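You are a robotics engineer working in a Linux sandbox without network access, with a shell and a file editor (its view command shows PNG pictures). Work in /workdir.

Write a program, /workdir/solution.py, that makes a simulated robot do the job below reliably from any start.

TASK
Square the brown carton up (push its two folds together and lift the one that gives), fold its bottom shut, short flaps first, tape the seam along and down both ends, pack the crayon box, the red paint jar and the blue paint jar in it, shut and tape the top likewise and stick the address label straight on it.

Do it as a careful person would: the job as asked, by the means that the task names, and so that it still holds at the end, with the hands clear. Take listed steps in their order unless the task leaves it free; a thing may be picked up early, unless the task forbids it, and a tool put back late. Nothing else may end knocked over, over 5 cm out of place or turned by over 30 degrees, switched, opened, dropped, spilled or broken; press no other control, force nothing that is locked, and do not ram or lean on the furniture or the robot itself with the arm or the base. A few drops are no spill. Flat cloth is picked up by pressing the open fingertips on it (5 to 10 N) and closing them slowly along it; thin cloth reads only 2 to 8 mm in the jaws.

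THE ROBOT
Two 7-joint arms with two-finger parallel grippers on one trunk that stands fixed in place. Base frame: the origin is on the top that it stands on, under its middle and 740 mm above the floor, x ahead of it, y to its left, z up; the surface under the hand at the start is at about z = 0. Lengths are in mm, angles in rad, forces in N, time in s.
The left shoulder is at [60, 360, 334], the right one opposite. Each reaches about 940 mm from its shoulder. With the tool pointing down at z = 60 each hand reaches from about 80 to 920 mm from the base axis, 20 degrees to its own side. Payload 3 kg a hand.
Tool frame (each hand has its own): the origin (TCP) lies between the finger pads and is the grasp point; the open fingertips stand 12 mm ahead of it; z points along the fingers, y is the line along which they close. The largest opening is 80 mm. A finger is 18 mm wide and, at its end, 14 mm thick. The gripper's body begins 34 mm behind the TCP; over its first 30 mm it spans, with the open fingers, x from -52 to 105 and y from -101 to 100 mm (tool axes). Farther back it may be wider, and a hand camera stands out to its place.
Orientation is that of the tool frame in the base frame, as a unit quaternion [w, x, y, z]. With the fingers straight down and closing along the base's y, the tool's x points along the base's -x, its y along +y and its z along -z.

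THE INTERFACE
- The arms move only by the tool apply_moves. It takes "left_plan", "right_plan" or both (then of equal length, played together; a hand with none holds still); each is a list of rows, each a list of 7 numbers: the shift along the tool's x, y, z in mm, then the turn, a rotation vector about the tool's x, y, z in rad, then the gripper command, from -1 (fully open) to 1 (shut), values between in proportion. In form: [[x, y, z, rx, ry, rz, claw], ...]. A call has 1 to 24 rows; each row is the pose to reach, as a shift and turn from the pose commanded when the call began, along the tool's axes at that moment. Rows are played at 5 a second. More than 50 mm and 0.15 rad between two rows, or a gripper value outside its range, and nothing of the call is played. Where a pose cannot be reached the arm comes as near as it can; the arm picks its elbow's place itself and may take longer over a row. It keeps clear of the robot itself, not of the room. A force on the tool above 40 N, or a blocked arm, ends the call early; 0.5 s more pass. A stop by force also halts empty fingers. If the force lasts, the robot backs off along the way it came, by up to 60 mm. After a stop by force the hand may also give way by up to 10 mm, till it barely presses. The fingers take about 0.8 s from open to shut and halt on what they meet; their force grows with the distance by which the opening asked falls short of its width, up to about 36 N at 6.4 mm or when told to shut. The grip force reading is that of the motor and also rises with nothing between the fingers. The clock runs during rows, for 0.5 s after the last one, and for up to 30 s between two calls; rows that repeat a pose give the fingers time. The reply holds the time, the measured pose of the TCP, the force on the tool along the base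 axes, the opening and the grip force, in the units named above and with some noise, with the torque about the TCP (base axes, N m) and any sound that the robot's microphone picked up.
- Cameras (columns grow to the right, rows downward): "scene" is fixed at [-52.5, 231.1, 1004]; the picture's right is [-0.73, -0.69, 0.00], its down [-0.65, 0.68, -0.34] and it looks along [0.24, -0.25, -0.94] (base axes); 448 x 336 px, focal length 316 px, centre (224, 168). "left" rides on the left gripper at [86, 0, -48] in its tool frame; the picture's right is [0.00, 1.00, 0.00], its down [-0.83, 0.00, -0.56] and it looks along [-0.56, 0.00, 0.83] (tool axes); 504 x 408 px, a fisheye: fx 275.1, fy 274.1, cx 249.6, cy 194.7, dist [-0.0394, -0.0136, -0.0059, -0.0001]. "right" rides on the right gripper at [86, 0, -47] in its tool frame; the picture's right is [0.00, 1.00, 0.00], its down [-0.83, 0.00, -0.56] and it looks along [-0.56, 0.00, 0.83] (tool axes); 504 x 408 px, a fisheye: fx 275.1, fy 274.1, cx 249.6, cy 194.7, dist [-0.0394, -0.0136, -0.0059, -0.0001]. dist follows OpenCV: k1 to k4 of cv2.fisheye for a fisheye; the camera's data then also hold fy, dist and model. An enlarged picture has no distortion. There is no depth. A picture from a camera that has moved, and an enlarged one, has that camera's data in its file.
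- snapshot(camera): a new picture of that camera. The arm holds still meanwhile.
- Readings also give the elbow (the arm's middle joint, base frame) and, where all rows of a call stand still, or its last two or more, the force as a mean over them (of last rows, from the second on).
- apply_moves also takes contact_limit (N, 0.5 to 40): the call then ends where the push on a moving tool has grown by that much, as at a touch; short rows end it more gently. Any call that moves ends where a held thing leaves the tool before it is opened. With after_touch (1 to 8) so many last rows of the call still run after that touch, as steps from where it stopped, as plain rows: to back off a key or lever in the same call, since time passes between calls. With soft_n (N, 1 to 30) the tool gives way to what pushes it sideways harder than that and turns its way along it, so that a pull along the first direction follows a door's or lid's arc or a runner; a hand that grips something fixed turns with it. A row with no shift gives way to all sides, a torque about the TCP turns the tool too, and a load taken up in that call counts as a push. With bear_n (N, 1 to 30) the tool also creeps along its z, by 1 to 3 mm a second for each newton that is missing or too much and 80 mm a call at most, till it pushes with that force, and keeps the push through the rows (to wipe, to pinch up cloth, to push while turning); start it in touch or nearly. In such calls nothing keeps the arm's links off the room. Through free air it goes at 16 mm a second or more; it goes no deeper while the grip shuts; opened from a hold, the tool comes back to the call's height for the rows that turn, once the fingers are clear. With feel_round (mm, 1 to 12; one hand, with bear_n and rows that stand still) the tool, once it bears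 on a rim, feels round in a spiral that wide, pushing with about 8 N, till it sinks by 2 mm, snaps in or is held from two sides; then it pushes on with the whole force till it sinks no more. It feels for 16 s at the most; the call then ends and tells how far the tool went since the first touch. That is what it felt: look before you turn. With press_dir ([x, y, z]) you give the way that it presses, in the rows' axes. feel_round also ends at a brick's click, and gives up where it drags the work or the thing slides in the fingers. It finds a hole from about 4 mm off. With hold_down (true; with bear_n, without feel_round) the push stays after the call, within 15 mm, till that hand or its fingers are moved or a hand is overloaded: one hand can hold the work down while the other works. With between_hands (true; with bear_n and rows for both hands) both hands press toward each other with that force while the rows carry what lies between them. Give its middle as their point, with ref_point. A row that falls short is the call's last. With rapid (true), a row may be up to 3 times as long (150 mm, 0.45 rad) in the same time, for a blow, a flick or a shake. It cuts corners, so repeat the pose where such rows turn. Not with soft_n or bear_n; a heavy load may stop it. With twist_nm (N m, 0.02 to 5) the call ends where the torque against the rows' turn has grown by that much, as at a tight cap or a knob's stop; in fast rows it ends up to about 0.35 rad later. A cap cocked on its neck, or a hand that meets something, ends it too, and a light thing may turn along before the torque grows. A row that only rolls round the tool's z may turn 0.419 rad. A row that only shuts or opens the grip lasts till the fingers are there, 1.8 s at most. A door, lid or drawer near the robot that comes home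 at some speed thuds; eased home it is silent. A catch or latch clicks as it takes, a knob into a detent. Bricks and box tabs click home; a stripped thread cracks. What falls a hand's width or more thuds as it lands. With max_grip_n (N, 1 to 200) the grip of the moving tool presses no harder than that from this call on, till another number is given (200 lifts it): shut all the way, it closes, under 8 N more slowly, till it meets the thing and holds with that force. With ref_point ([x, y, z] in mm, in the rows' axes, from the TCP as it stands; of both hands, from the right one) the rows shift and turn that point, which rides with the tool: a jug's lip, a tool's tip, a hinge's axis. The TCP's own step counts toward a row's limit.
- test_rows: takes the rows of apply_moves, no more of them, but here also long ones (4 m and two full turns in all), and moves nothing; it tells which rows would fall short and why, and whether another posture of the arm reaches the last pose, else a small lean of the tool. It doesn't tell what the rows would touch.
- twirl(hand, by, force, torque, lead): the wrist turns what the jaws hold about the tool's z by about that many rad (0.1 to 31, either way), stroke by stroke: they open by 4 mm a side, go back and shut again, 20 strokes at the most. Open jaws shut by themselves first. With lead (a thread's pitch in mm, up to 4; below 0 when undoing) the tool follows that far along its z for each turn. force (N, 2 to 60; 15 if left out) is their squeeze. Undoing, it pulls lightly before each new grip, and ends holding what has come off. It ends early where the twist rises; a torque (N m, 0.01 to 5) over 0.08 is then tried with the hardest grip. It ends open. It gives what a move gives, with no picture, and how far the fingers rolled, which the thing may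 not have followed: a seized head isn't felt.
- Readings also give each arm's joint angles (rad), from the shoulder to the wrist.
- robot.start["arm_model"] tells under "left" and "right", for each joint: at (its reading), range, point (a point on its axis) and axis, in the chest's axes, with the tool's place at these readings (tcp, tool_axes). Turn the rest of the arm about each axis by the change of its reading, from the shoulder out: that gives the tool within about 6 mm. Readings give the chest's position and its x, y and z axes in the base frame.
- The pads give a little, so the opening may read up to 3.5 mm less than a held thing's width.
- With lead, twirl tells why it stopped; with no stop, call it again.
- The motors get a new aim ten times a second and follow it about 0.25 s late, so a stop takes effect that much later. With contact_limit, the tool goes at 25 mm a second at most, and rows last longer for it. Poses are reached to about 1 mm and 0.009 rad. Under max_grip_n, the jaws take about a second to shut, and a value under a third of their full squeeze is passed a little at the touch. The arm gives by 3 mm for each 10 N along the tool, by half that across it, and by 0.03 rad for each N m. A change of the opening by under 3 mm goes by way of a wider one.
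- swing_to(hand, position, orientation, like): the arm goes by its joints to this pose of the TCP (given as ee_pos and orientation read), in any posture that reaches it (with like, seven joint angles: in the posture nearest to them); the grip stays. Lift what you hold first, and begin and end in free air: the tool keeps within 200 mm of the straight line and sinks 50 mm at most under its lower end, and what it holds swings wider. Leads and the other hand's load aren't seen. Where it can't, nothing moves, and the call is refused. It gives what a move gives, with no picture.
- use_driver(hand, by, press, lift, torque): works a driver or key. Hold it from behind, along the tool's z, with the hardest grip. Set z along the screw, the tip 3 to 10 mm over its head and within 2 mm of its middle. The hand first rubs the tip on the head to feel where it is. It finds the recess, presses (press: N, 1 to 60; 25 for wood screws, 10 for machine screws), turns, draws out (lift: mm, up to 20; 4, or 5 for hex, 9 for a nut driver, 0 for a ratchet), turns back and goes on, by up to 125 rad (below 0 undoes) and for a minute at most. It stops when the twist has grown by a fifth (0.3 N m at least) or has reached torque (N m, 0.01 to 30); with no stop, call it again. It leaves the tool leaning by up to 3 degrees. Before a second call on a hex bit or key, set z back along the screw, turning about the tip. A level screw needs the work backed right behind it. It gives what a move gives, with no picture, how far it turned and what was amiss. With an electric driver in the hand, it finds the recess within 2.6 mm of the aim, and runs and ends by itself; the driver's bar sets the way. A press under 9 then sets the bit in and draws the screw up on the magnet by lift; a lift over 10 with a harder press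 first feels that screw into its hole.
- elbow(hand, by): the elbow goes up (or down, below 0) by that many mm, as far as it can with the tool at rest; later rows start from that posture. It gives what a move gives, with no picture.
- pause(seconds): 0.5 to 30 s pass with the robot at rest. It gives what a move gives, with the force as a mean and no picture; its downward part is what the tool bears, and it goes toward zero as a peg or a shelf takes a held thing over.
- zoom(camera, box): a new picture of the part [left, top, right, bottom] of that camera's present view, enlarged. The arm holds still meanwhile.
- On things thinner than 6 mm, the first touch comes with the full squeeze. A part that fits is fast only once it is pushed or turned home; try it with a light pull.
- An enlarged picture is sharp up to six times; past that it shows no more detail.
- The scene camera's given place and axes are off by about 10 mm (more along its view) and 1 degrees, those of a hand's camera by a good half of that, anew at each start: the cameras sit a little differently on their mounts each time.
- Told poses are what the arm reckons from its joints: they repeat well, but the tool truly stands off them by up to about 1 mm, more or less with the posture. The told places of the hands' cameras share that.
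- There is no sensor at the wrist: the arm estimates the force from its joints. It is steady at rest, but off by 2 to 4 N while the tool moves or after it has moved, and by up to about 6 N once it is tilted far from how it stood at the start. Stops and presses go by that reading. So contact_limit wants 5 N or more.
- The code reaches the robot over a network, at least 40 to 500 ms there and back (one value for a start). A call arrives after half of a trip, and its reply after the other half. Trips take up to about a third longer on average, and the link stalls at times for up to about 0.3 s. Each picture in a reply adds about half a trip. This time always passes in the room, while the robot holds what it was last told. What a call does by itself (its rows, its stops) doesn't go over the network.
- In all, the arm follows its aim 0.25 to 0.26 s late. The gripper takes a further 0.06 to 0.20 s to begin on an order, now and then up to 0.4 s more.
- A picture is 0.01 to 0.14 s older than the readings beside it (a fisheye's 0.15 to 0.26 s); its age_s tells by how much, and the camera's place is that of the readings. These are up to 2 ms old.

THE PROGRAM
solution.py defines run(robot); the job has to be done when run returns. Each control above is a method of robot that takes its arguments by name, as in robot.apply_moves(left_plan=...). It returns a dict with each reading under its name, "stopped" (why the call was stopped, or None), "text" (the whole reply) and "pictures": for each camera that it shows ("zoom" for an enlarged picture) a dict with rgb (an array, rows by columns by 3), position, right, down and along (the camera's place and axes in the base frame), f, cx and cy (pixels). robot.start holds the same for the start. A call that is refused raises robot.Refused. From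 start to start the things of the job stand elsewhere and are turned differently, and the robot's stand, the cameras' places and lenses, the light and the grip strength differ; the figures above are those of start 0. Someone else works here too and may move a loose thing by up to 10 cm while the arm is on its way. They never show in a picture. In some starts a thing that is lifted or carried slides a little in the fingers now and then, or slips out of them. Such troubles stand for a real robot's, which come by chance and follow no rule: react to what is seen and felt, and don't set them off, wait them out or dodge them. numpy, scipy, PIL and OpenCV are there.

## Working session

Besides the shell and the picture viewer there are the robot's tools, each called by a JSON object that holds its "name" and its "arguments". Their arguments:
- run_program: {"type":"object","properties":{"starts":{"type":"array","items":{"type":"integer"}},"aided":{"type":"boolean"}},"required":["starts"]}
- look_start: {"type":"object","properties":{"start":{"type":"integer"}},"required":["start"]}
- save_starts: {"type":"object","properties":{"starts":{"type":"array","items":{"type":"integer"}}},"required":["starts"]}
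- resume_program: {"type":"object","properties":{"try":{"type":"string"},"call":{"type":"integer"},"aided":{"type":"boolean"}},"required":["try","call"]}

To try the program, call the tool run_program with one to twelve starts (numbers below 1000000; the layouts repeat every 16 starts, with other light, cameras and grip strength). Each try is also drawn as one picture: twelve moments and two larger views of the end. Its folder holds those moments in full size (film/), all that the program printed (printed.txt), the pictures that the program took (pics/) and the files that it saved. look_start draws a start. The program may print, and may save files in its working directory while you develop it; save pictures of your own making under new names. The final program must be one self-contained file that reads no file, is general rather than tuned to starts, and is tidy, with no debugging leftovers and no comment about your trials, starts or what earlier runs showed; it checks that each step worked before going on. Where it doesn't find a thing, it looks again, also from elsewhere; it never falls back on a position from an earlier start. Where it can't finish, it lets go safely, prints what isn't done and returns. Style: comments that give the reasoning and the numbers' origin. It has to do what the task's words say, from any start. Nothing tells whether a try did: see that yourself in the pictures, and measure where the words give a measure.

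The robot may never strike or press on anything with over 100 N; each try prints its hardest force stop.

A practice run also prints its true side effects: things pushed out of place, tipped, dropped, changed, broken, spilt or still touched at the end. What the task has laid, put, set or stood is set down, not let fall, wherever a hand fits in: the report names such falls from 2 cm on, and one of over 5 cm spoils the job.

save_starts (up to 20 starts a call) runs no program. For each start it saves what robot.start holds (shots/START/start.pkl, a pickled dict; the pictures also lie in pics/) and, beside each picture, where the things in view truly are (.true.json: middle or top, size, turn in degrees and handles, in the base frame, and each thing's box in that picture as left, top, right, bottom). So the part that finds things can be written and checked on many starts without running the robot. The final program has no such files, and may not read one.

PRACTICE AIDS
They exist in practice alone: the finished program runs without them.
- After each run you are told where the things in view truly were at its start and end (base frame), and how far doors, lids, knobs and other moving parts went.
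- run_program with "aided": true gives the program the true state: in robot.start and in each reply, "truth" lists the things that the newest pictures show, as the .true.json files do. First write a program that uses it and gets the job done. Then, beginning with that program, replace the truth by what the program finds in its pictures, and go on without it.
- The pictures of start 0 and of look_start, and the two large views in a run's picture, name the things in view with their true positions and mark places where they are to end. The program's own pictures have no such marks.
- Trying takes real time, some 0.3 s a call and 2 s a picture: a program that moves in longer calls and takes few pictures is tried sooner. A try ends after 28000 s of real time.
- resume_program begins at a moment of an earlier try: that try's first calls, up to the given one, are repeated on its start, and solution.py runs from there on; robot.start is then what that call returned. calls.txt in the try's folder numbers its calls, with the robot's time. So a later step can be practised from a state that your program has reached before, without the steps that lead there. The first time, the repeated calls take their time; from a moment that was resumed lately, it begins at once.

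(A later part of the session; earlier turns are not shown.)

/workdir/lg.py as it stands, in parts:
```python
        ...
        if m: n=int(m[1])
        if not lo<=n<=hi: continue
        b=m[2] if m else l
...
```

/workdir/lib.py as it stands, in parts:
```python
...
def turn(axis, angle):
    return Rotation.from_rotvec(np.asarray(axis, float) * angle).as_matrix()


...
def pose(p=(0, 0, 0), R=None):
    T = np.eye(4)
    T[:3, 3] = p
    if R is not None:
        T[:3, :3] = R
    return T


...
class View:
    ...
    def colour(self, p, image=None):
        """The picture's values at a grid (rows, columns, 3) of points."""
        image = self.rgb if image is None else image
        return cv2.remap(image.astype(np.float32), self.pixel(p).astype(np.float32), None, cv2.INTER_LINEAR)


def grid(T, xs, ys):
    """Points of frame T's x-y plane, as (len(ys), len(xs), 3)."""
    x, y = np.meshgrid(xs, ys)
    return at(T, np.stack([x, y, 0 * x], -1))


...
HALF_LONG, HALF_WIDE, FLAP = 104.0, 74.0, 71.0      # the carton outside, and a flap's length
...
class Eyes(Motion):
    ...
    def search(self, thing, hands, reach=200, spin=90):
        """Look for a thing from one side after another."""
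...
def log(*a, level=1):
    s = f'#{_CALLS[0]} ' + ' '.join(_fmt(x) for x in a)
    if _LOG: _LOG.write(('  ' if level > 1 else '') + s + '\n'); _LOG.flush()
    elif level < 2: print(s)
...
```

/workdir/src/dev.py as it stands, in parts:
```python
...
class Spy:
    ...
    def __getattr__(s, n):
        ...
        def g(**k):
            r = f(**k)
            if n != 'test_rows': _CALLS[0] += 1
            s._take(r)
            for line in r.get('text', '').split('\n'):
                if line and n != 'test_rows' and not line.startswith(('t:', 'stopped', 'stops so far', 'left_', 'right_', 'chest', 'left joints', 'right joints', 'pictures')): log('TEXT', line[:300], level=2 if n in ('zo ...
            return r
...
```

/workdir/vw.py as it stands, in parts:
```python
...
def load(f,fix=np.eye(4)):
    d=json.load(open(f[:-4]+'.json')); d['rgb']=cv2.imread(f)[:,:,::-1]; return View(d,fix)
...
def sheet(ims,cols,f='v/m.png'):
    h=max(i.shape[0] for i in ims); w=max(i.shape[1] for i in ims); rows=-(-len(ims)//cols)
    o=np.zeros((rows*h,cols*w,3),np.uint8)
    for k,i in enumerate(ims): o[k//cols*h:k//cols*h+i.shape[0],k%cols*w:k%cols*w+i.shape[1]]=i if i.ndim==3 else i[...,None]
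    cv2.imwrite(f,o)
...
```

```bash
cd /workdir && python3 lg.py 054 0 | grep -v "CRASH\| place " | sed 's/ it found no way there; nothing moved//; s/out of reach, approached as far as the arm can//; s/(1 is at the shoulder)//' | cut -c1-190
```

```text
== runs/054_start16
135 s5 spot carton 16 sup 0.83 [469.2 -147.0] 107.1 moved 2.57 ERR [3.53 1.27] -0.15 z 119.0 tilt 90
203 s6 spot carton 16 sup 0.95 [425.3 -210.3] 112.7 moved 4.85 ERR [4.12 -1.37] 1.29 z 145.0 tilt 180
== runs/054_start17
1 s0 TEXT head pan, tilt: [-0.297, 1.206]
34 s1 choices right 54 (-3 room0@(6, 16)/36)
35 s1 TEXT head pan, tilt: [-0.297, 1.206]
54 s2 spot carton 16 sup 0.94 [466.5 -243.5] -98.3 moved 13.2
55 s2 TEXT head pan, tilt: [-0.297, 1.206]
== runs/054_start18
160 s5 refused right [-1.32 0.29 2.23 2.46 1.81 -0.17 0.32]
256 s10 spot red paint jar 16 sup 0.98 [335.7 202.8] 0.00 moved 12.1 ERR [0.26 1.22] -24.0 z 26.0
373 s14 TEXT the left wrist leant on something, up to 15 N
374 s14 TEXT the left wrist leant on something, up to 19 N
375 s14 TEXT the left wrist leant on something, up to 30 N
376 s14 TEXT the left wrist leant on something, up to 37 N
376 s14 TEXT hardest press of base, trunk or arm so far: 32 N
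376 s14 refused right [0.13 -0.61 -0.79 2.57 1.74 -0.10 -0.44]
377 s14 TEXT the left wrist leant on something, up to 15 N
377 s14 TEXT hardest press of base, trunk or arm so far: 32 N
378 s14 TEXT the left wrist leant on something, up to 20 N
378 s14 TEXT hardest press of base, trunk or arm so far: 32 N
378 s14 refused right [-1.77 -0.09 0.57 2.65 -1.50 -0.29 -1.84]
379 s14 TEXT the left wrist leant on something, up to 18 N
379 s14 TEXT hardest press of base, trunk or arm so far: 32 N
380 s14 TEXT the left wrist leant on something, up to 20 N
380 s14 TEXT hardest press of base, trunk or arm so far: 32 N
381 s14 TEXT the left wrist leant on something, up to 19 N
381 s14 TEXT hardest press of base, trunk or arm so far: 32 N
382 s14 TEXT the left wrist leant on something, up to 17 N
382 s14 TEXT hardest press of base, trunk or arm so far: 32 N
383 s14 TEXT the left wrist leant on something, up to 19 N
383 s14 TEXT hardest press of base, trunk or arm so far: 32 N
384 s14 TEXT the left wrist leant on something, up to 18 N
384 s14 TEXT hardest press of base, trunk or arm so far: 32 N
385 s14 TEXT the left wrist leant on something, up to 16 N
385 s14 TEXT hardest press of base, trunk or arm so far: 32 N
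386 s14 TEXT the left wrist leant on something, up to 23 N
386 s14 TEXT hardest press of base, trunk or arm so far: 32 N
388 s14 TEXT the left wrist leant on something, up to 6 N
388 s14 TEXT hardest press of base, trunk or arm so far: 32 N
441 s14 TEXT the left wrist leant on something, up to 25 N
441 s14 TEXT hardest press of base, trunk or arm so far: 32 N
441 s14 rows left t 924.5 [565.1 -113.6 169.2] err [-2.11 -0.73 -2.12] 0.00 F [-0.30 1.10 -1.10] w 70.0 q [0.14 1.11 0.86 1.09 -0.23 1.54 -2.07] row 3 (left hand): the arm was blocked
== runs/054_start20
124 s5 TEXT right hand : row 9 (row 9: the arm would meet the robot's body; short by 10.0 mm and 0.0 rad)
== runs/054_start21
123 s5 TEXT right hand : row 9 (row 9: the arm would meet the robot's body; short by 12.0 mm and 0.0 rad)
== runs/054_start22
85 s3 spot carton 16 sup 0.67 [474.1 -193.8] 85.5 moved 1.25 ERR [3.85 -0.63] 2.51 z 2.00
97 s4 spot carton 16 sup 0.76 [468.2 -149.0] 115.4 moved 5.15 ERR [3.53 -3.06] 0.61 z 119.0 tilt 90
250 s9 spot carton 16 sup 0.88 [420.3 -214.5] 114.2 moved 3.72 ERR [2.95 1.69] -0.24 z 50.0 tilt 90
376 s14 refused right [-1.00 1.38 2.54 2.85 -2.42 1.02 -0.04]
380 s14 TEXT heard: thud
380 s14 swing right [231.2 -572.1 132.3] q [-2.44 0.25 0.90 2.78 -2.28 -0.43 -2.55] off 0.03 stopped (right hand): the held thing left the tool
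== runs/054_start23
118 s4 spot carton 16 sup 0.93 [465.0 -150.0] 108.9 moved 5.30 ERR [4.28 1.70] 0.07 z 119.0 tilt 90
142 s5 swing right [390.5 -639.3 193.3] q [0.43 -1.51 -2.09 2.77 -1.23 0.00 0.67] off 1.17 None
145 s5 refused right [1.37 -0.74 -1.79 2.06 -2.39 -0.42 1.89]
145 s5 refused right [1.45 -0.82 -1.93 2.18 -2.25 -0.43 1.72]
151 s5 spot carton 16 sup 0.78 [464.5 -149.3] 103.4 moved 0.90 ERR [4.25 -0.50] 0.61 z 119.0 tilt 90
182 s5 TEXT the left wrist leant on something, up to 10 N
182 s5 rows left t 400.4 [563.1 -114.6 239.6] err [-1.38 -0.72 -0.72] 0.00 F [-2.20 -0.50 -0.30] w 70.4 q [0.07 1.18 1.16 1.00 -0.44 1.71 -1.94] row 3 (left hand): the arm was blocked
== runs/054_start24
86 s3 spot carton 16 sup 0.68 [472.7 -192.0] 84.8 moved 3.64 ERR [2.15 -1.12] 3.19 z 2.00
99 s4 spot carton 16 sup 0.70 [472.5 -142.5] 113.9 moved 7.91 ERR [-0.36 2.89] 3.07 z 119.0 tilt 90
125 s5 TEXT right hand : row 9 (row 9: the arm would meet the robot's body; short by 7.0 mm and 0.0 rad)
== runs/054_start25
== runs/054_start26
1 s0 TEXT head pan, tilt: [-0.276, 1.234]
33 s0 spot tape gun 160 sup 0.79 [175.9 -543.3] 16.1 moved 6.74 ERR [-4.21 -0.57] -0.13 z 29.0
34 s0 TEXT head pan, tilt: [-0.276, 1.234]
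45 s1 spot leaflet 16 sup 0.73 [509.2 -817.2] -90.5 moved 2.92 ERR [4.84 -2.21] 0.49 z 133.0
46 s2 TEXT head pan, tilt: [-0.276, 1.234]
62 s2 spot carton 16 sup 0.98 [473.2 -252.0] -92.5 moved 5.30 ERR [-4.05 -0.50] -1.48 z 2.00
63 s2 TEXT head pan, tilt: [-0.276, 1.234]
87 s3 spot carton 16 sup 0.70 [472.7 -199.1] 84.2 moved 3.61 ERR [1.78 -2.17] 2.77 z 2.00
88 s3 TEXT head pan, tilt: [-0.276, 1.234]
100 s4 spot carton 16 sup 0.65 [476.0 -144.5] 116.6 moved 11.0 ERR [3.58 6.03] 0.38 z 119.0 tilt 90
101 s4 TEXT head pan, tilt: [-0.276, 1.234]
111 s4 spot carton 16 sup 0.74 [471.5 -145.0] 114.3 moved 4.53 ERR [3.01 3.03] 0.73 z 119.0 tilt 90
112 s4 TEXT head pan, tilt: [-0.276, 1.234]
121 s5 swing right [620.0 -360.8 329.4] q [0.03 -0.03 -0.19 2.21 0.87 0.93 -1.61] off 0.37 None
122 s5 TEXT head pan, tilt: [-0.276, 1.234]
191 s6 TEXT head pan, tilt: [-0.276, 1.234]
202 s6 spot carton 16 sup 0.59 [479.7 -152.8] 115.5 moved 10.4 ERR [2.85 -2.74] 1.50 z 119.0 tilt 90
203 s6 TEXT head pan, tilt: [-0.276, 1.234]
220 s6 spot carton 16 sup 0.84 [420.5 -279.3] 114.6 moved 8.48 ERR [-8.63 -1.52] -0.56 z 145.0 tilt 180
221 s6 TEXT head pan, tilt: [-0.276, 1.234]
244 s7 spot carton 16 sup 0.83 [417.0 -295.2] 114.0 moved 8.14 ERR [-6.47 -0.40] -0.01 z 50.0 tilt 90
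245 s7 TEXT head pan, tilt: [-0.276, 1.234]
264 s9 spot crayon box 16 sup 0.55 [429.2 -339.2] 110.9 moved 6.50 ERR [2.13 -0.58] -0.87 z 18.0
264 s9 spot crayon box 130 sup 0.55 [429.2 -339.2] 111.0 moved 6.55 ERR [2.16 -0.60] -0.96 z 18.0
265 s9 TEXT head pan, tilt: [-0.276, 1.234]
268 s9 spot crayon box 200 sup 0.53 [428.4 -339.5] 109.9 moved 6.82 ERR [2.12 -1.44] 0.14 z 18.0
269 s9 TEXT head pan, tilt: [-0.276, 1.234]
273 s9 spot crayon box 200 sup 0.65 [428.7 -339.2] 109.9 moved 6.55 ERR [2.00 -1.03] 0.14 z 18.0
274 s10 TEXT head pan, tilt: [-0.276, 1.234]
305 s12 choices right 127 (-2 leaflet@(4, 15)/36)
305 s12 choices right 126 (-2 leaflet@(4, 15)/36)
305 s12 choices right 122 (-2 leaflet@(4, 15)/36)
305 s12 choices right 126 (-2 leaflet@(4, 15)/36)
305 s12 choices right 127 (-2 leaflet@(4, 15)/36)
305 s12 choices right 126 (-2 leaflet@(4, 15)/36)
== runs/054_start28
75 s3 swing right [468.3 -447.1 142.6] q [-0.11 0.02 -0.09 2.59 -0.04 0.66 0.64] off 0.48 None
150 s5 choices left 57 (-1 extra0@(0, 7)/2)
150 s5 choices left 57 (-1 room0@(1, 16)/2)
150 s5 choices left 55 (-1 room0@(1, 16)/2)
150 s5 choices left 58 (-1 room0@(1, 16)/2)
150 s5 choices left 59 (-1 extra0@(0, 7)/2)
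150 s5 choices left 55 (-1 room0@(1, 16)/2)
150 s5 choices left 59 (-2 extra0@(0, 7)/2)
150 s5 choices left 57 (-1 room0@(1, 16)/2)
== runs/054_start29
83 s3 spot carton 16 sup 0.67 [472.6 -193.1] 83.8 moved 2.93 ERR [2.66 -0.59] 3.25 z 2.00
96 s4 spot carton 16 sup 0.68 [472.0 -145.0] 116.1 moved 7.00 ERR [2.45 1.59] 1.94 z 119.0 tilt 90
98 s4 fold short 156 row 16 (right hand): touch [-0.20 1.80 3.10] [-1.80 -1.90 4.30]
108 s4 fold long 94 row 6 (left hand): touch [-5.40 0.50 -1.90] [2.60 1.60 -1.20]
116 s4 swing left [437.3 -35.9 261.3] q [0.92 -0.01 -0.13 2.37 0.40 0.53 0.62] off 0.60 None
118 s4 swing left [437.3 -36.1 261.3] q [0.92 -0.01 -0.13 2.37 0.40 0.53 0.62] off 0.52 None
120 s4 swing left [437.3 -36.1 261.3] q [0.92 -0.01 -0.13 2.37 0.40 0.53 0.62] off 0.63 None
122 s4 swing left [437.3 -36.1 261.3] q [0.92 -0.01 -0.13 2.37 0.40 0.53 0.62] off 0.36 None
126 s4 swing left [437.3 -36.1 261.3] q [0.92 -0.01 -0.13 2.37 0.40 0.53 0.62] off 0.43 None
```

```bash
cd /workdir && sed -i "s/'left joints', 'right joints', 'pictures'/'left joints', 'right joints', 'pictures', 'head pan', 'hardest press'/" src/dev.py && sed -i "s/        if not lo<=n<=hi: continue/        if not lo<=n<=hi or 'head pan' in l or 'hardest press' in l or 'TEXT taken' in l: continue/" lg.py; python3 lg.py 054_start18 2 360 392 | grep -v leant | sed -E 's/ err .* F / F /' | cut -c1-150; python3 lg.py 054_start16 1 345 360 | cut -c1-150
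```

```text
== runs/054_start18
360 s swing left [526.5 -121.1 145.7] q [0.09 1.07 0.89 1.30 -0.23 1.40 -2.04] off 0.01 None
361 s rows left t 762.6 [526.4 -121.4 114.9] F [-1.90 4.10 8.20] w 70.3 q [0.10 1.11 0.87 1.30 -0.24 1.36 -2.05] None
361 s holding [-1.90 4.10 8.20]
362 s TEXT heard: rip, rip, rip
362 s rows right t 768.0 [436.3 -41.8 275.9] F [1.90 -5.80 0.90] w 22.8 q [-1.11 0.35 2.07 2.62 -1.84 1.17 1.63] None
363 s TEXT heard: rip, rip
363 s rows right t 773.6 [399.5 109.1 210.4] F [3.40 -2.60 -3.10] w 22.0 q [-1.04 -0.58 2.22 2.16 -1.20 0.96 1.31] None
364 s rows right t 774.6 [397.6 117.4 198.1] F [1.40 -3.40 -2.20] w 22.0 q [-1.06 -0.65 2.25 2.12 -1.16 0.98 1.26] None
364 s rolled (120 -8 155) [120.2 -0.25 -8.32] [-3.64 -0.55 -2.20] (rip rip rip rip rip)
365 s TEXT heard: rip
365 s rows right t 775.6 [398.3 109.3 198.2] F [-1.00 2.40 -4.40] w 22.0 q [-1.06 -0.62 2.25 2.15 -1.20 0.97 1.30] None
365 s press (108 -8 155) [0.00 0.00 0.00] -0.06 [2.57 0.40 -4.40] 22.0
366 s TEXT heard: rip, snap, rip
366 s rows right t 777.6 [398.8 108.8 156.4] F [-0.20 1.40 -3.40] w 22.0 q [-1.10 -0.73 2.29 2.13 -1.16 0.92 1.36] None
366 s rolled (108 -50 155) [113.9 -0.46 -53.2] [1.41 -0.14 -3.40] (rip snap rip)
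367 s rows right t 779.9 [406.6 76.3 191.7] F [1.10 0.30 -4.80] w 22.0 q [-1.04 -0.52 2.16 2.28 -1.30 0.82 1.57] None
368 s rows right t 781.3 [410.8 61.9 203.4] F [-1.70 -0.40 -5.30] w 22.0 q [-1.00 -0.44 2.09 2.34 -1.38 0.78 1.66] None
369 s TEXT heard: snap
369 s rows right t 782.3 [413.3 53.2 210.7] F [-1.00 -0.20 -6.90] w 22.0 q [-0.98 -0.39 2.05 2.37 -1.44 0.77 1.73] None
370 s rows right t 785.9 [400.1 107.6 321.0] F [1.30 -1.70 -7.30] w 22.0 q [-0.89 -0.16 2.05 2.23 -1.34 1.01 1.43] None
371 s rows left t 787.1 [564.7 -112.0 171.5] F [0.90 1.40 -1.40] w 70.3 q [0.14 1.11 0.87 1.09 -0.23 1.54 -2.08] None
372 s held tape gun [0.86 -1.91 27.8] -77.0 89 w 22.0
372 s choices right 38 (18 joint@(4, 5)/7)
373 s swing right [319.1 59.1 262.7] q [-0.36 -0.37 1.59 2.37 -0.69 0.94 1.10] off 0.01 None
374 s swing right [382.0 -7.80 368.5] q [-0.06 -0.64 0.97 2.48 -0.11 0.74 0.63] off 0.02 None
375 s swing right [536.7 -175.7 470.2] q [-0.20 -0.56 0.56 2.46 0.15 0.48 0.41] off 0.03 None
376 s swing right [547.5 -476.6 532.1] q [-0.04 -0.59 -0.11 2.52 0.91 0.19 0.01] off 0.03 None
376 s refused right [0.13 -0.61 -0.79 2.57 1.74 -0.10 -0.44] it found no way there; nothing moved
376 s choices right 30 (12 joint@(0, 5)/7)
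377 s swing right [526.2 -621.9 472.4] q [-0.60 -0.42 0.10 2.56 0.09 0.04 -0.59] off 0.02 None
378 s swing right [465.8 -710.5 357.7] q [-1.19 -0.25 0.35 2.60 -0.74 -0.12 -1.18] off 0.04 None
378 s refused right [-1.77 -0.09 0.57 2.65 -1.50 -0.29 -1.84] it found no way there; nothing moved
378 s choices right 30 (18 joint@(4, 5)/7)
379 s swing right [422.5 -725.8 353.9] q [-0.81 -0.25 -0.18 2.63 -0.99 -0.18 -1.50] off 0.09 None
380 s swing right [375.4 -728.8 314.3] q [-0.40 -0.25 -0.77 2.63 -1.39 -0.24 -1.71] off 0.02 None
381 s swing right [322.9 -714.5 249.8] q [-0.02 -0.22 -1.31 2.65 -1.68 -0.32 -2.00] off 0.07 None
382 s swing right [259.8 -677.5 177.3] q [0.43 -0.23 -1.93 2.67 -2.03 -0.36 -2.24] off 0.05 None
383 s swing right [225.6 -593.1 132.5] q [0.72 -0.30 -2.25 2.69 -2.42 -0.44 -2.40] off 0.02 None
384 s rows right t 815.9 [126.6 -562.5 32.7] F [1.60 -3.00 -3.70] w 22.0 q [0.60 -0.65 -2.57 2.66 -2.77 -0.25 -2.57] None
385 s rows right t 817.1 [126.6 -562.4 32.8] F [2.80 -0.80 -0.50] w 45.8 q [0.61 -0.65 -2.57 2.66 -2.77 -0.25 -2.56] None
386 s rows right t 818.9 [226.7 -591.9 133.0] F [-1.60 -2.70 -0.60] w 45.8 q [0.73 -0.30 -2.25 2.69 -2.43 -0.44 -2.39] None
387 s spot tape gun 16 sup 0.74 [166.8 -537.7] 9.70 moved 3.01 ERR [-1.81 0.01] 0.30 z 29.0
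387 s choices left 815 (73 joint@(0, 3)/1)
388 s swing left [460.7 -115.4 190.1] q [0.42 0.55 0.45 1.71 0.02 1.16 -1.22] off 0.01 None
389 s swing left [429.4 -6.70 251.8] q [0.63 -0.00 0.11 2.31 0.27 0.79 -0.37] off 0.09 None
391 s tape left (2.20 2.20 2.20 2.20 2.10 2.10 2.10 2.10 2.10)
391 s tape left (0.90 0.90 0.80 0.70 0.60 0.60 0.50 0.50 0.40 0.30 0.30 0.20 0.20 0.20 0.20 0.20 0.20 0.20 0.30 0.30 0.40 0.50 0.60 0.70 0.80)
391 s choices right 729 (50 joint@(0, 3)/1)
392 s swing right [375.8 -652.2 189.3] q [0.58 -0.28 -1.70 2.66 -1.74 -0.12 -2.23] off 0.05 None
== runs/054_start16
345 s held tape gun [2.72 -1.26 28.9] 105.0 89 w 22.0
347 s holding [-0.90 0.70 7.80]
349 s TEXT heard: rip, snap, rip
349 s press (-108 -43 50) [0.00 0.00 0.00] 1.42 [-5.91 1.06 -5.50] 22.6
350 s press (-108 -43 50) [1.42 0.00 0.00] 1.55 [-6.75 1.45 -4.90] 22.9
351 s press (-108 -43 50) [2.97 0.00 0.00] 1.28 [-7.23 1.55 -5.30] 23.2
352 s press (-108 -43 50) [4.26 0.00 0.00] 0.60 [-6.84 0.55 -6.20] 23.2
353 s TEXT heard: snap, rip, rip
353 s rolled (-99 13 72) [-98.3 -0.24 12.9] [-4.97 1.17 -1.80] (snap rip rip)
354 s TEXT heard: rip
354 s press (-95 8 76) [0.00 0.00 0.00] 4.48 [-6.10 1.11 -4.90] 23.6
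355 s press (-95 8 76) [0.00 0.00 -4.00] 5.02 [-6.59 0.29 -5.90] 23.9
356 s press (-95 8 76) [0.00 0.00 -8.00] 4.65 [-5.87 -0.17 -5.90] 23.9
357 s press (-95 8 76) [0.00 0.00 -12.0] 5.02 [-5.98 0.26 -5.40] 23.9
358 s press (-95 8 76) [0.00 0.00 -16.0] 5.04 [-5.08 0.17 -6.40] 23.9
358 s CRASH  >  > lay_tape:offset = press(TOP_BEGIN, -Z, 3.5) > press:raise Failed("the roller did not meet the carton") Failed('the roller did not me
```

```bash
cd /workdir && cat > tl.py <<'EOF'
import sys,re,glob
# compact taping log
for d in sorted(glob.glob(f'runs/{sys.argv[1]}*')):
    o=''
    for l in open(d+'/log.txt'):
        k=re.search(r'#(\d+) take tape gun (\S+)',l)
        if k: o+=f'\n{d[14:]} #{k[1]} w{k[2]}'
        k=re.search(r'held tape gun \[(\S+) (\S+) (\S+)\]',l)
        if k: o+=' H(%.0f,%.0f)'%(float(k[1]),float(k[3])-29)
        k=re.search(r'press \((\S+).*?\) \[.*?\] (\S+) \[(\S+) (\S+) (\S+)\] (\S+)',l)
        if k: o+=' p%s:%.1f[%.0f,%.0f]w%s'%(k[1],float(k[2]),float(k[3]),float(k[5]),k[6][1:])
        k=re.search(r'rolled',l)
        if k: o+=' |'
        k=re.search(r'heard: (.*)',l)
        if k and o: o+=' '+''.join(w.strip()[0].upper() for w in k[1].split(','))
    if o: print(o[1:])
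EOF
python3 tl.py 054; python3 lg.py 054_start16 2 343 353 | cut -c1-200; python3 - <<'EOF'
import pickle
from ft import *
ims=[]
for f in ['runs/054_start16/held%d.pkl'%n for n in (136,345)]:
    th,v,T,t=pickle.load(open(f,'rb')); ims.append(v.rgb[:,:,::-1])
im=cv2.imread('runs/054_start16/film.png')[600:,:640]; ims.append(im[:,100:604])
sheet(ims,3)
EOF
```

```text
16 #122 w22.0 H(-1,0) H(0,-1) R p-108:2.6[-3,-6]w2.0 p-108:1.0[-5,-7]w2.0 R | R p-95:0.7[1,-0]w2.0 RR | RR RR | R p108:1.6[7,-8]w2.0 p108:1.1[8,-8]w2.3 R | S H(-1,-0)
16 #331 w22.0 H(2,-1) H(3,-0) RSR p-108:1.4[-6,-6]w2.6 p-108:1.6[-7,-5]w2.9 p-108:1.3[-7,-5]w3.2 p-108:0.6[-7,-6]w3.2 SRR | R p-95:4.5[-6,-5]w3.6 p-95:5.0[-7,-6]w3.9 p-95:4.7[-6,-6]w3.9 p-95:5.0[-6,-5]w3.9 p-95:5.0[-5,-6]w3.9
18 #121 w22.0 H(0,-1) H(2,-0) R p-108:1.2[-11,-5]w2.0 p-108:0.0[-12,-5]w2.0 R | R p-95:-0.7[-5,2]w2.0 RR | RRR RR | R p108:0.7[3,-6]w2.0 R | S H(1,-0)
18 #337 w22.0 H(0,-0) H(1,-0) R p-108:0.3[-10,-6]w2.0 R | R p-95:0.1[-4,2]w2.0 RR | RRR RR | R p108:-0.1[3,-4]w2.0 RSR | S H(1,-1)
18 #405 w22.0 H(-0,0) H(1,1) R p-108:0.6[-9,-6]w2.0 R | R p-95:-0.4[-4,3]w2.0 RR | RRR RR | R p108:2.6[2,-6]w2.0 p108:0.6[4,-6]w2.0 RSR | S
22 #124 w22.0 H(2,0) H(2,0) R p-108:0.7[-6,-4]w2.0 RR | p-95:-1.2[-2,5]w2.0 p-95:0.0[0,3]w2.0 RR | RR RR | R p108:1.5[8,-3]w2.0 p108:0.6[8,-3]w2.0 R | S H(2,0)
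22 #338 w22.0 H(1,-1) H(1,-1) R SR p-108:-3.7[-12,-1]w2.2 p-108:0.5[-8,-4]w2.2 SR | R p-95:-0.1[-0,2]w2.0 RR | RRR RR | R p108:-0.9[8,-5]w2.0 RSR | S H(0,-1) T
23 #133 w21.8 H(-2,-0) H(-1,-0) R p-108:2.0[-5,-2]w2.1 p-108:0.8[-6,-2]w2.1 R | R p-95:1.4[3,2]w1.8 p-95:0.2[1,4]w1.8 RR | RRR RR | R p108:2.6[4,-1]w2.1 p108:1.9[5,1]w2.4 p108:1.5[4,1]w2.7 p108:1.8[4,-0]w2.7 p108:1.2[5,0]w3.0 R | S
26 #127 w22.3 H(5,1) H(4,0) R p-108:1.3[-10,-2]w2.3 p-108:0.4[-10,-2]w2.3 RR | p-95:-1.9[-4,10]w2.3 p-95:0.0[-4,6]w2.3 RR | RR RR | R p108:2.5[2,-2]w2.1 p108:1.6[3,-1]w2.3 p108:1.3[2,-0]w2.4 p108:1.1[3,-2]w2.4 R | S H(4,1)
28 #125 w22.0 H(-1,0) H(-1,-0) R p-108:2.2[-6,-5]w2.0 p-108:1.5[-7,-5]w2.0 p-108:0.9[-6,-4]w2.3 R | R p-95:0.3[-3,-2]w2.0 RR |
== runs/054_start16
343 s swing left [452.0 -91.5 248.4] q [0.78 0.15 0.06 2.17 0.20 0.59 -0.64] off 0.03 None
344 s spot carton 16 sup 0.81 [466.5 -143.7] 102.1 moved 1.95 ERR [-0.73 0.16] 0.87 z 50.0 tilt 90
345 s held tape gun [2.72 -1.26 28.9] 105.0 89 w 22.0
346 s rows left t 775.4 [455.0 -90.5 157.3] err [-0.05 -0.05 -0.26] 0.00 F [-0.30 0.10 2.10] w 80.0 q [0.75 0.33 0.10 2.20 0.26 0.40 -0.74] None
347 s rows left t 778.3 [455.3 -90.7 113.7] err [0.25 -0.25 3.39] 0.00 F [-0.90 0.70 7.80] w 19.5 q [0.74 0.43 0.12 2.19 0.27 0.30 -0.77] None
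347 s holding [-0.90 0.70 7.80]
348 s rows right t 779.8 [518.6 -400.9 177.8] err [-0.03 -0.29 0.48] 0.00 F [-1.80 -0.90 -6.50] w 22.0 q [-1.90 1.40 1.16 2.47 -2.47 0.00 1.46] None
349 s TEXT heard: rip, snap, rip
349 s rows right t 780.9 [516.5 -391.5 177.4] err [0.39 -2.62 0.08] 0.02 F [0.20 -6.00 -5.50] w 22.6 q [-1.92 1.43 1.17 2.49 -2.49 0.05 1.45] None
349 s press (-108 -43 50) [0.00 0.00 0.00] 1.42 [-5.91 1.06 -5.50] 22.6
350 s rows right t 781.9 [516.1 -390.0 177.0] err [0.29 -2.51 -0.32] 0.02 F [0.00 -6.90 -4.90] w 22.9 q [-1.92 1.43 1.17 2.50 -2.50 0.06 1.45] None
350 s press (-108 -43 50) [1.42 0.00 0.00] 1.55 [-6.75 1.45 -4.90] 22.9
351 s rows right t 782.8 [516.5 -388.6 177.0] err [1.02 -2.63 -0.32] 0.02 F [0.00 -7.40 -5.30] w 23.2 q [-1.92 1.43 1.17 2.50 -2.50 0.07 1.45] None
351 s press (-108 -43 50) [2.97 0.00 0.00] 1.28 [-7.23 1.55 -5.30] 23.2
352 s rows right t 783.8 [515.5 -388.0 176.9] err [0.29 -3.28 -0.42] 0.02 F [0.90 -6.80 -6.20] w 23.2 q [-1.92 1.44 1.17 2.50 -2.50 0.07 1.44] None
352 s press (-108 -43 50) [4.26 0.00 0.00] 0.60 [-6.84 0.55 -6.20] 23.2
353 s TEXT heard: snap, rip, rip
353 s rows right t 788.3 [501.6 -323.3 278.7] err [-0.08 -1.56 0.92] 0.01 F [-0.10 -5.10 -1.80] w 23.6 q [-1.98 1.19 1.63 2.74 -2.40 0.37 1.53] None
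353 s rolled (-99 13 72) [-98.3 -0.24 12.9] [-4.97 1.17 -1.80] (snap rip rip)
```

View /workdir/v/m.png

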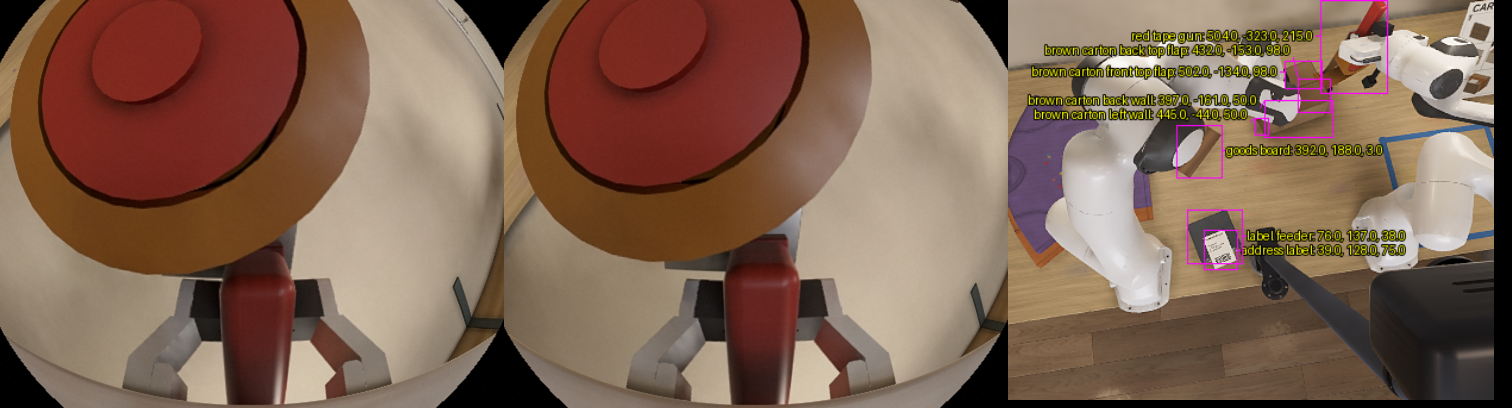

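```bash
cd /workdir
ls runs/054*/tape*.pkl; cat > tp.py <<'EOF'
from ft import *
ims=[]
for f in sys.argv[1:]:
    v,top,end=pickle.load(open(f,'rb'))
    wall=top@pose(end*HALF_LONG*X,turn(Y,np.pi/2))
    a=v.colour(grid(wall,np.arange(110,0,-.8),np.arange(-60,60,.8))); b=v.colour(grid(top,end*np.arange(104,-104,-.8),np.arange(-60,60,.8)))
    im=np.hstack([a,b]).clip(0,255).astype(np.uint8)[:,:,::-1].copy()
    for z in (30,40,50,60): cv2.line(im,(int((110-z)/.8),0),(int((110-z)/.8),25),(0,255,0) if z==50 else (255,255,255),1)
    cv2.putText(im,f[14:-4]+(' far' if end>0 else ' near'),(150,14),0,.45,(0,255,255)); ims.append(im)
sheet(ims,2 if len(ims)<7 else 4)
EOF
python3 tp.py runs/054*/tape*.pkl
```

```text
runs/054_start16/tape173.pkl
runs/054_start16/tape178.pkl
runs/054_start18/tape173.pkl
runs/054_start18/tape180.pkl
runs/054_start18/tape391.pkl
runs/054_start18/tape397.pkl
runs/054_start22/tape177.pkl
runs/054_start22/tape185.pkl
runs/054_start26/tape184.pkl
runs/054_start26/tape190.pkl
```

View /workdir/v/m.png

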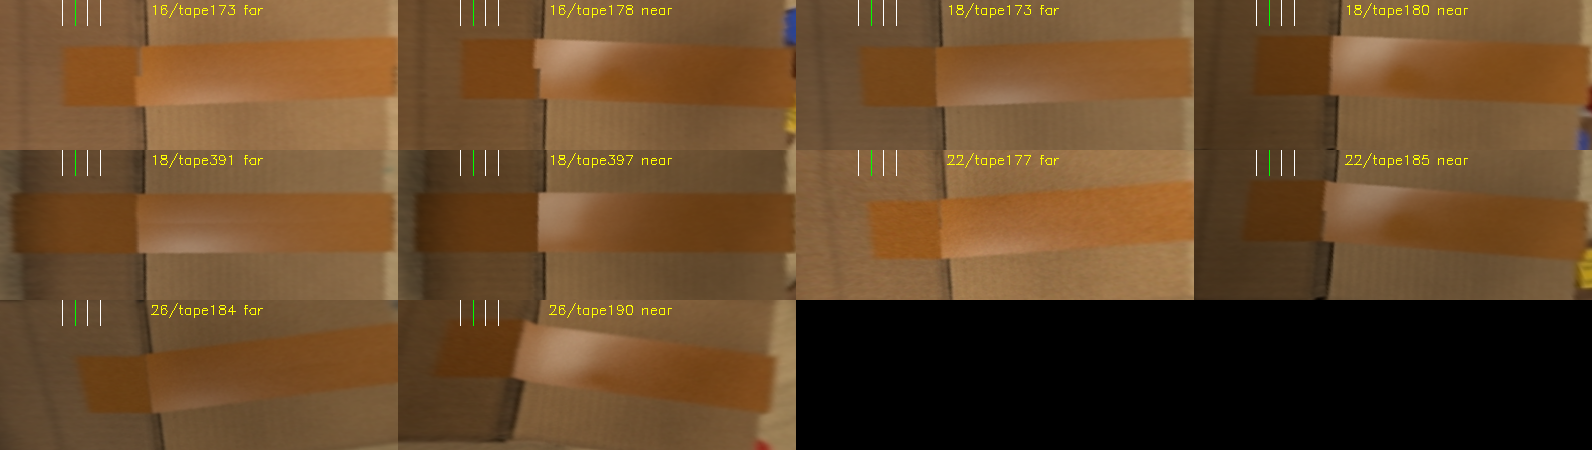

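```bash
cd /workdir && wc -l src/*.py && ls
```

```text
  232 src/a_geom.py
  114 src/b_kin.py
   20 src/base0.py
  350 src/c_motion.py
  194 src/d_view.py
  123 src/dev.py
   86 src/e_things.py
  104 src/f_eyes.py
  290 src/g_carton.py
  165 src/h_tape.py
  232 src/i_job.py
 1910 total
a.py
a2.py
build.py
cam.py
ed.py
ft.py
hd.py
last.sh
lg.py
lib.py
m.sh
mock.py
mont.py
pics
runs
s1.py
s10.py
s11.py
s12.py
s13.py
s14.py
s2.py
s3.py
s4.py
s5.py
s6.py
s7.py
s8.py
s9.py
shots
solution.py
sp.py
src
src_probe
start0
t
tl.py
tp.py
tr.py
v
vw.py
ws.py
```

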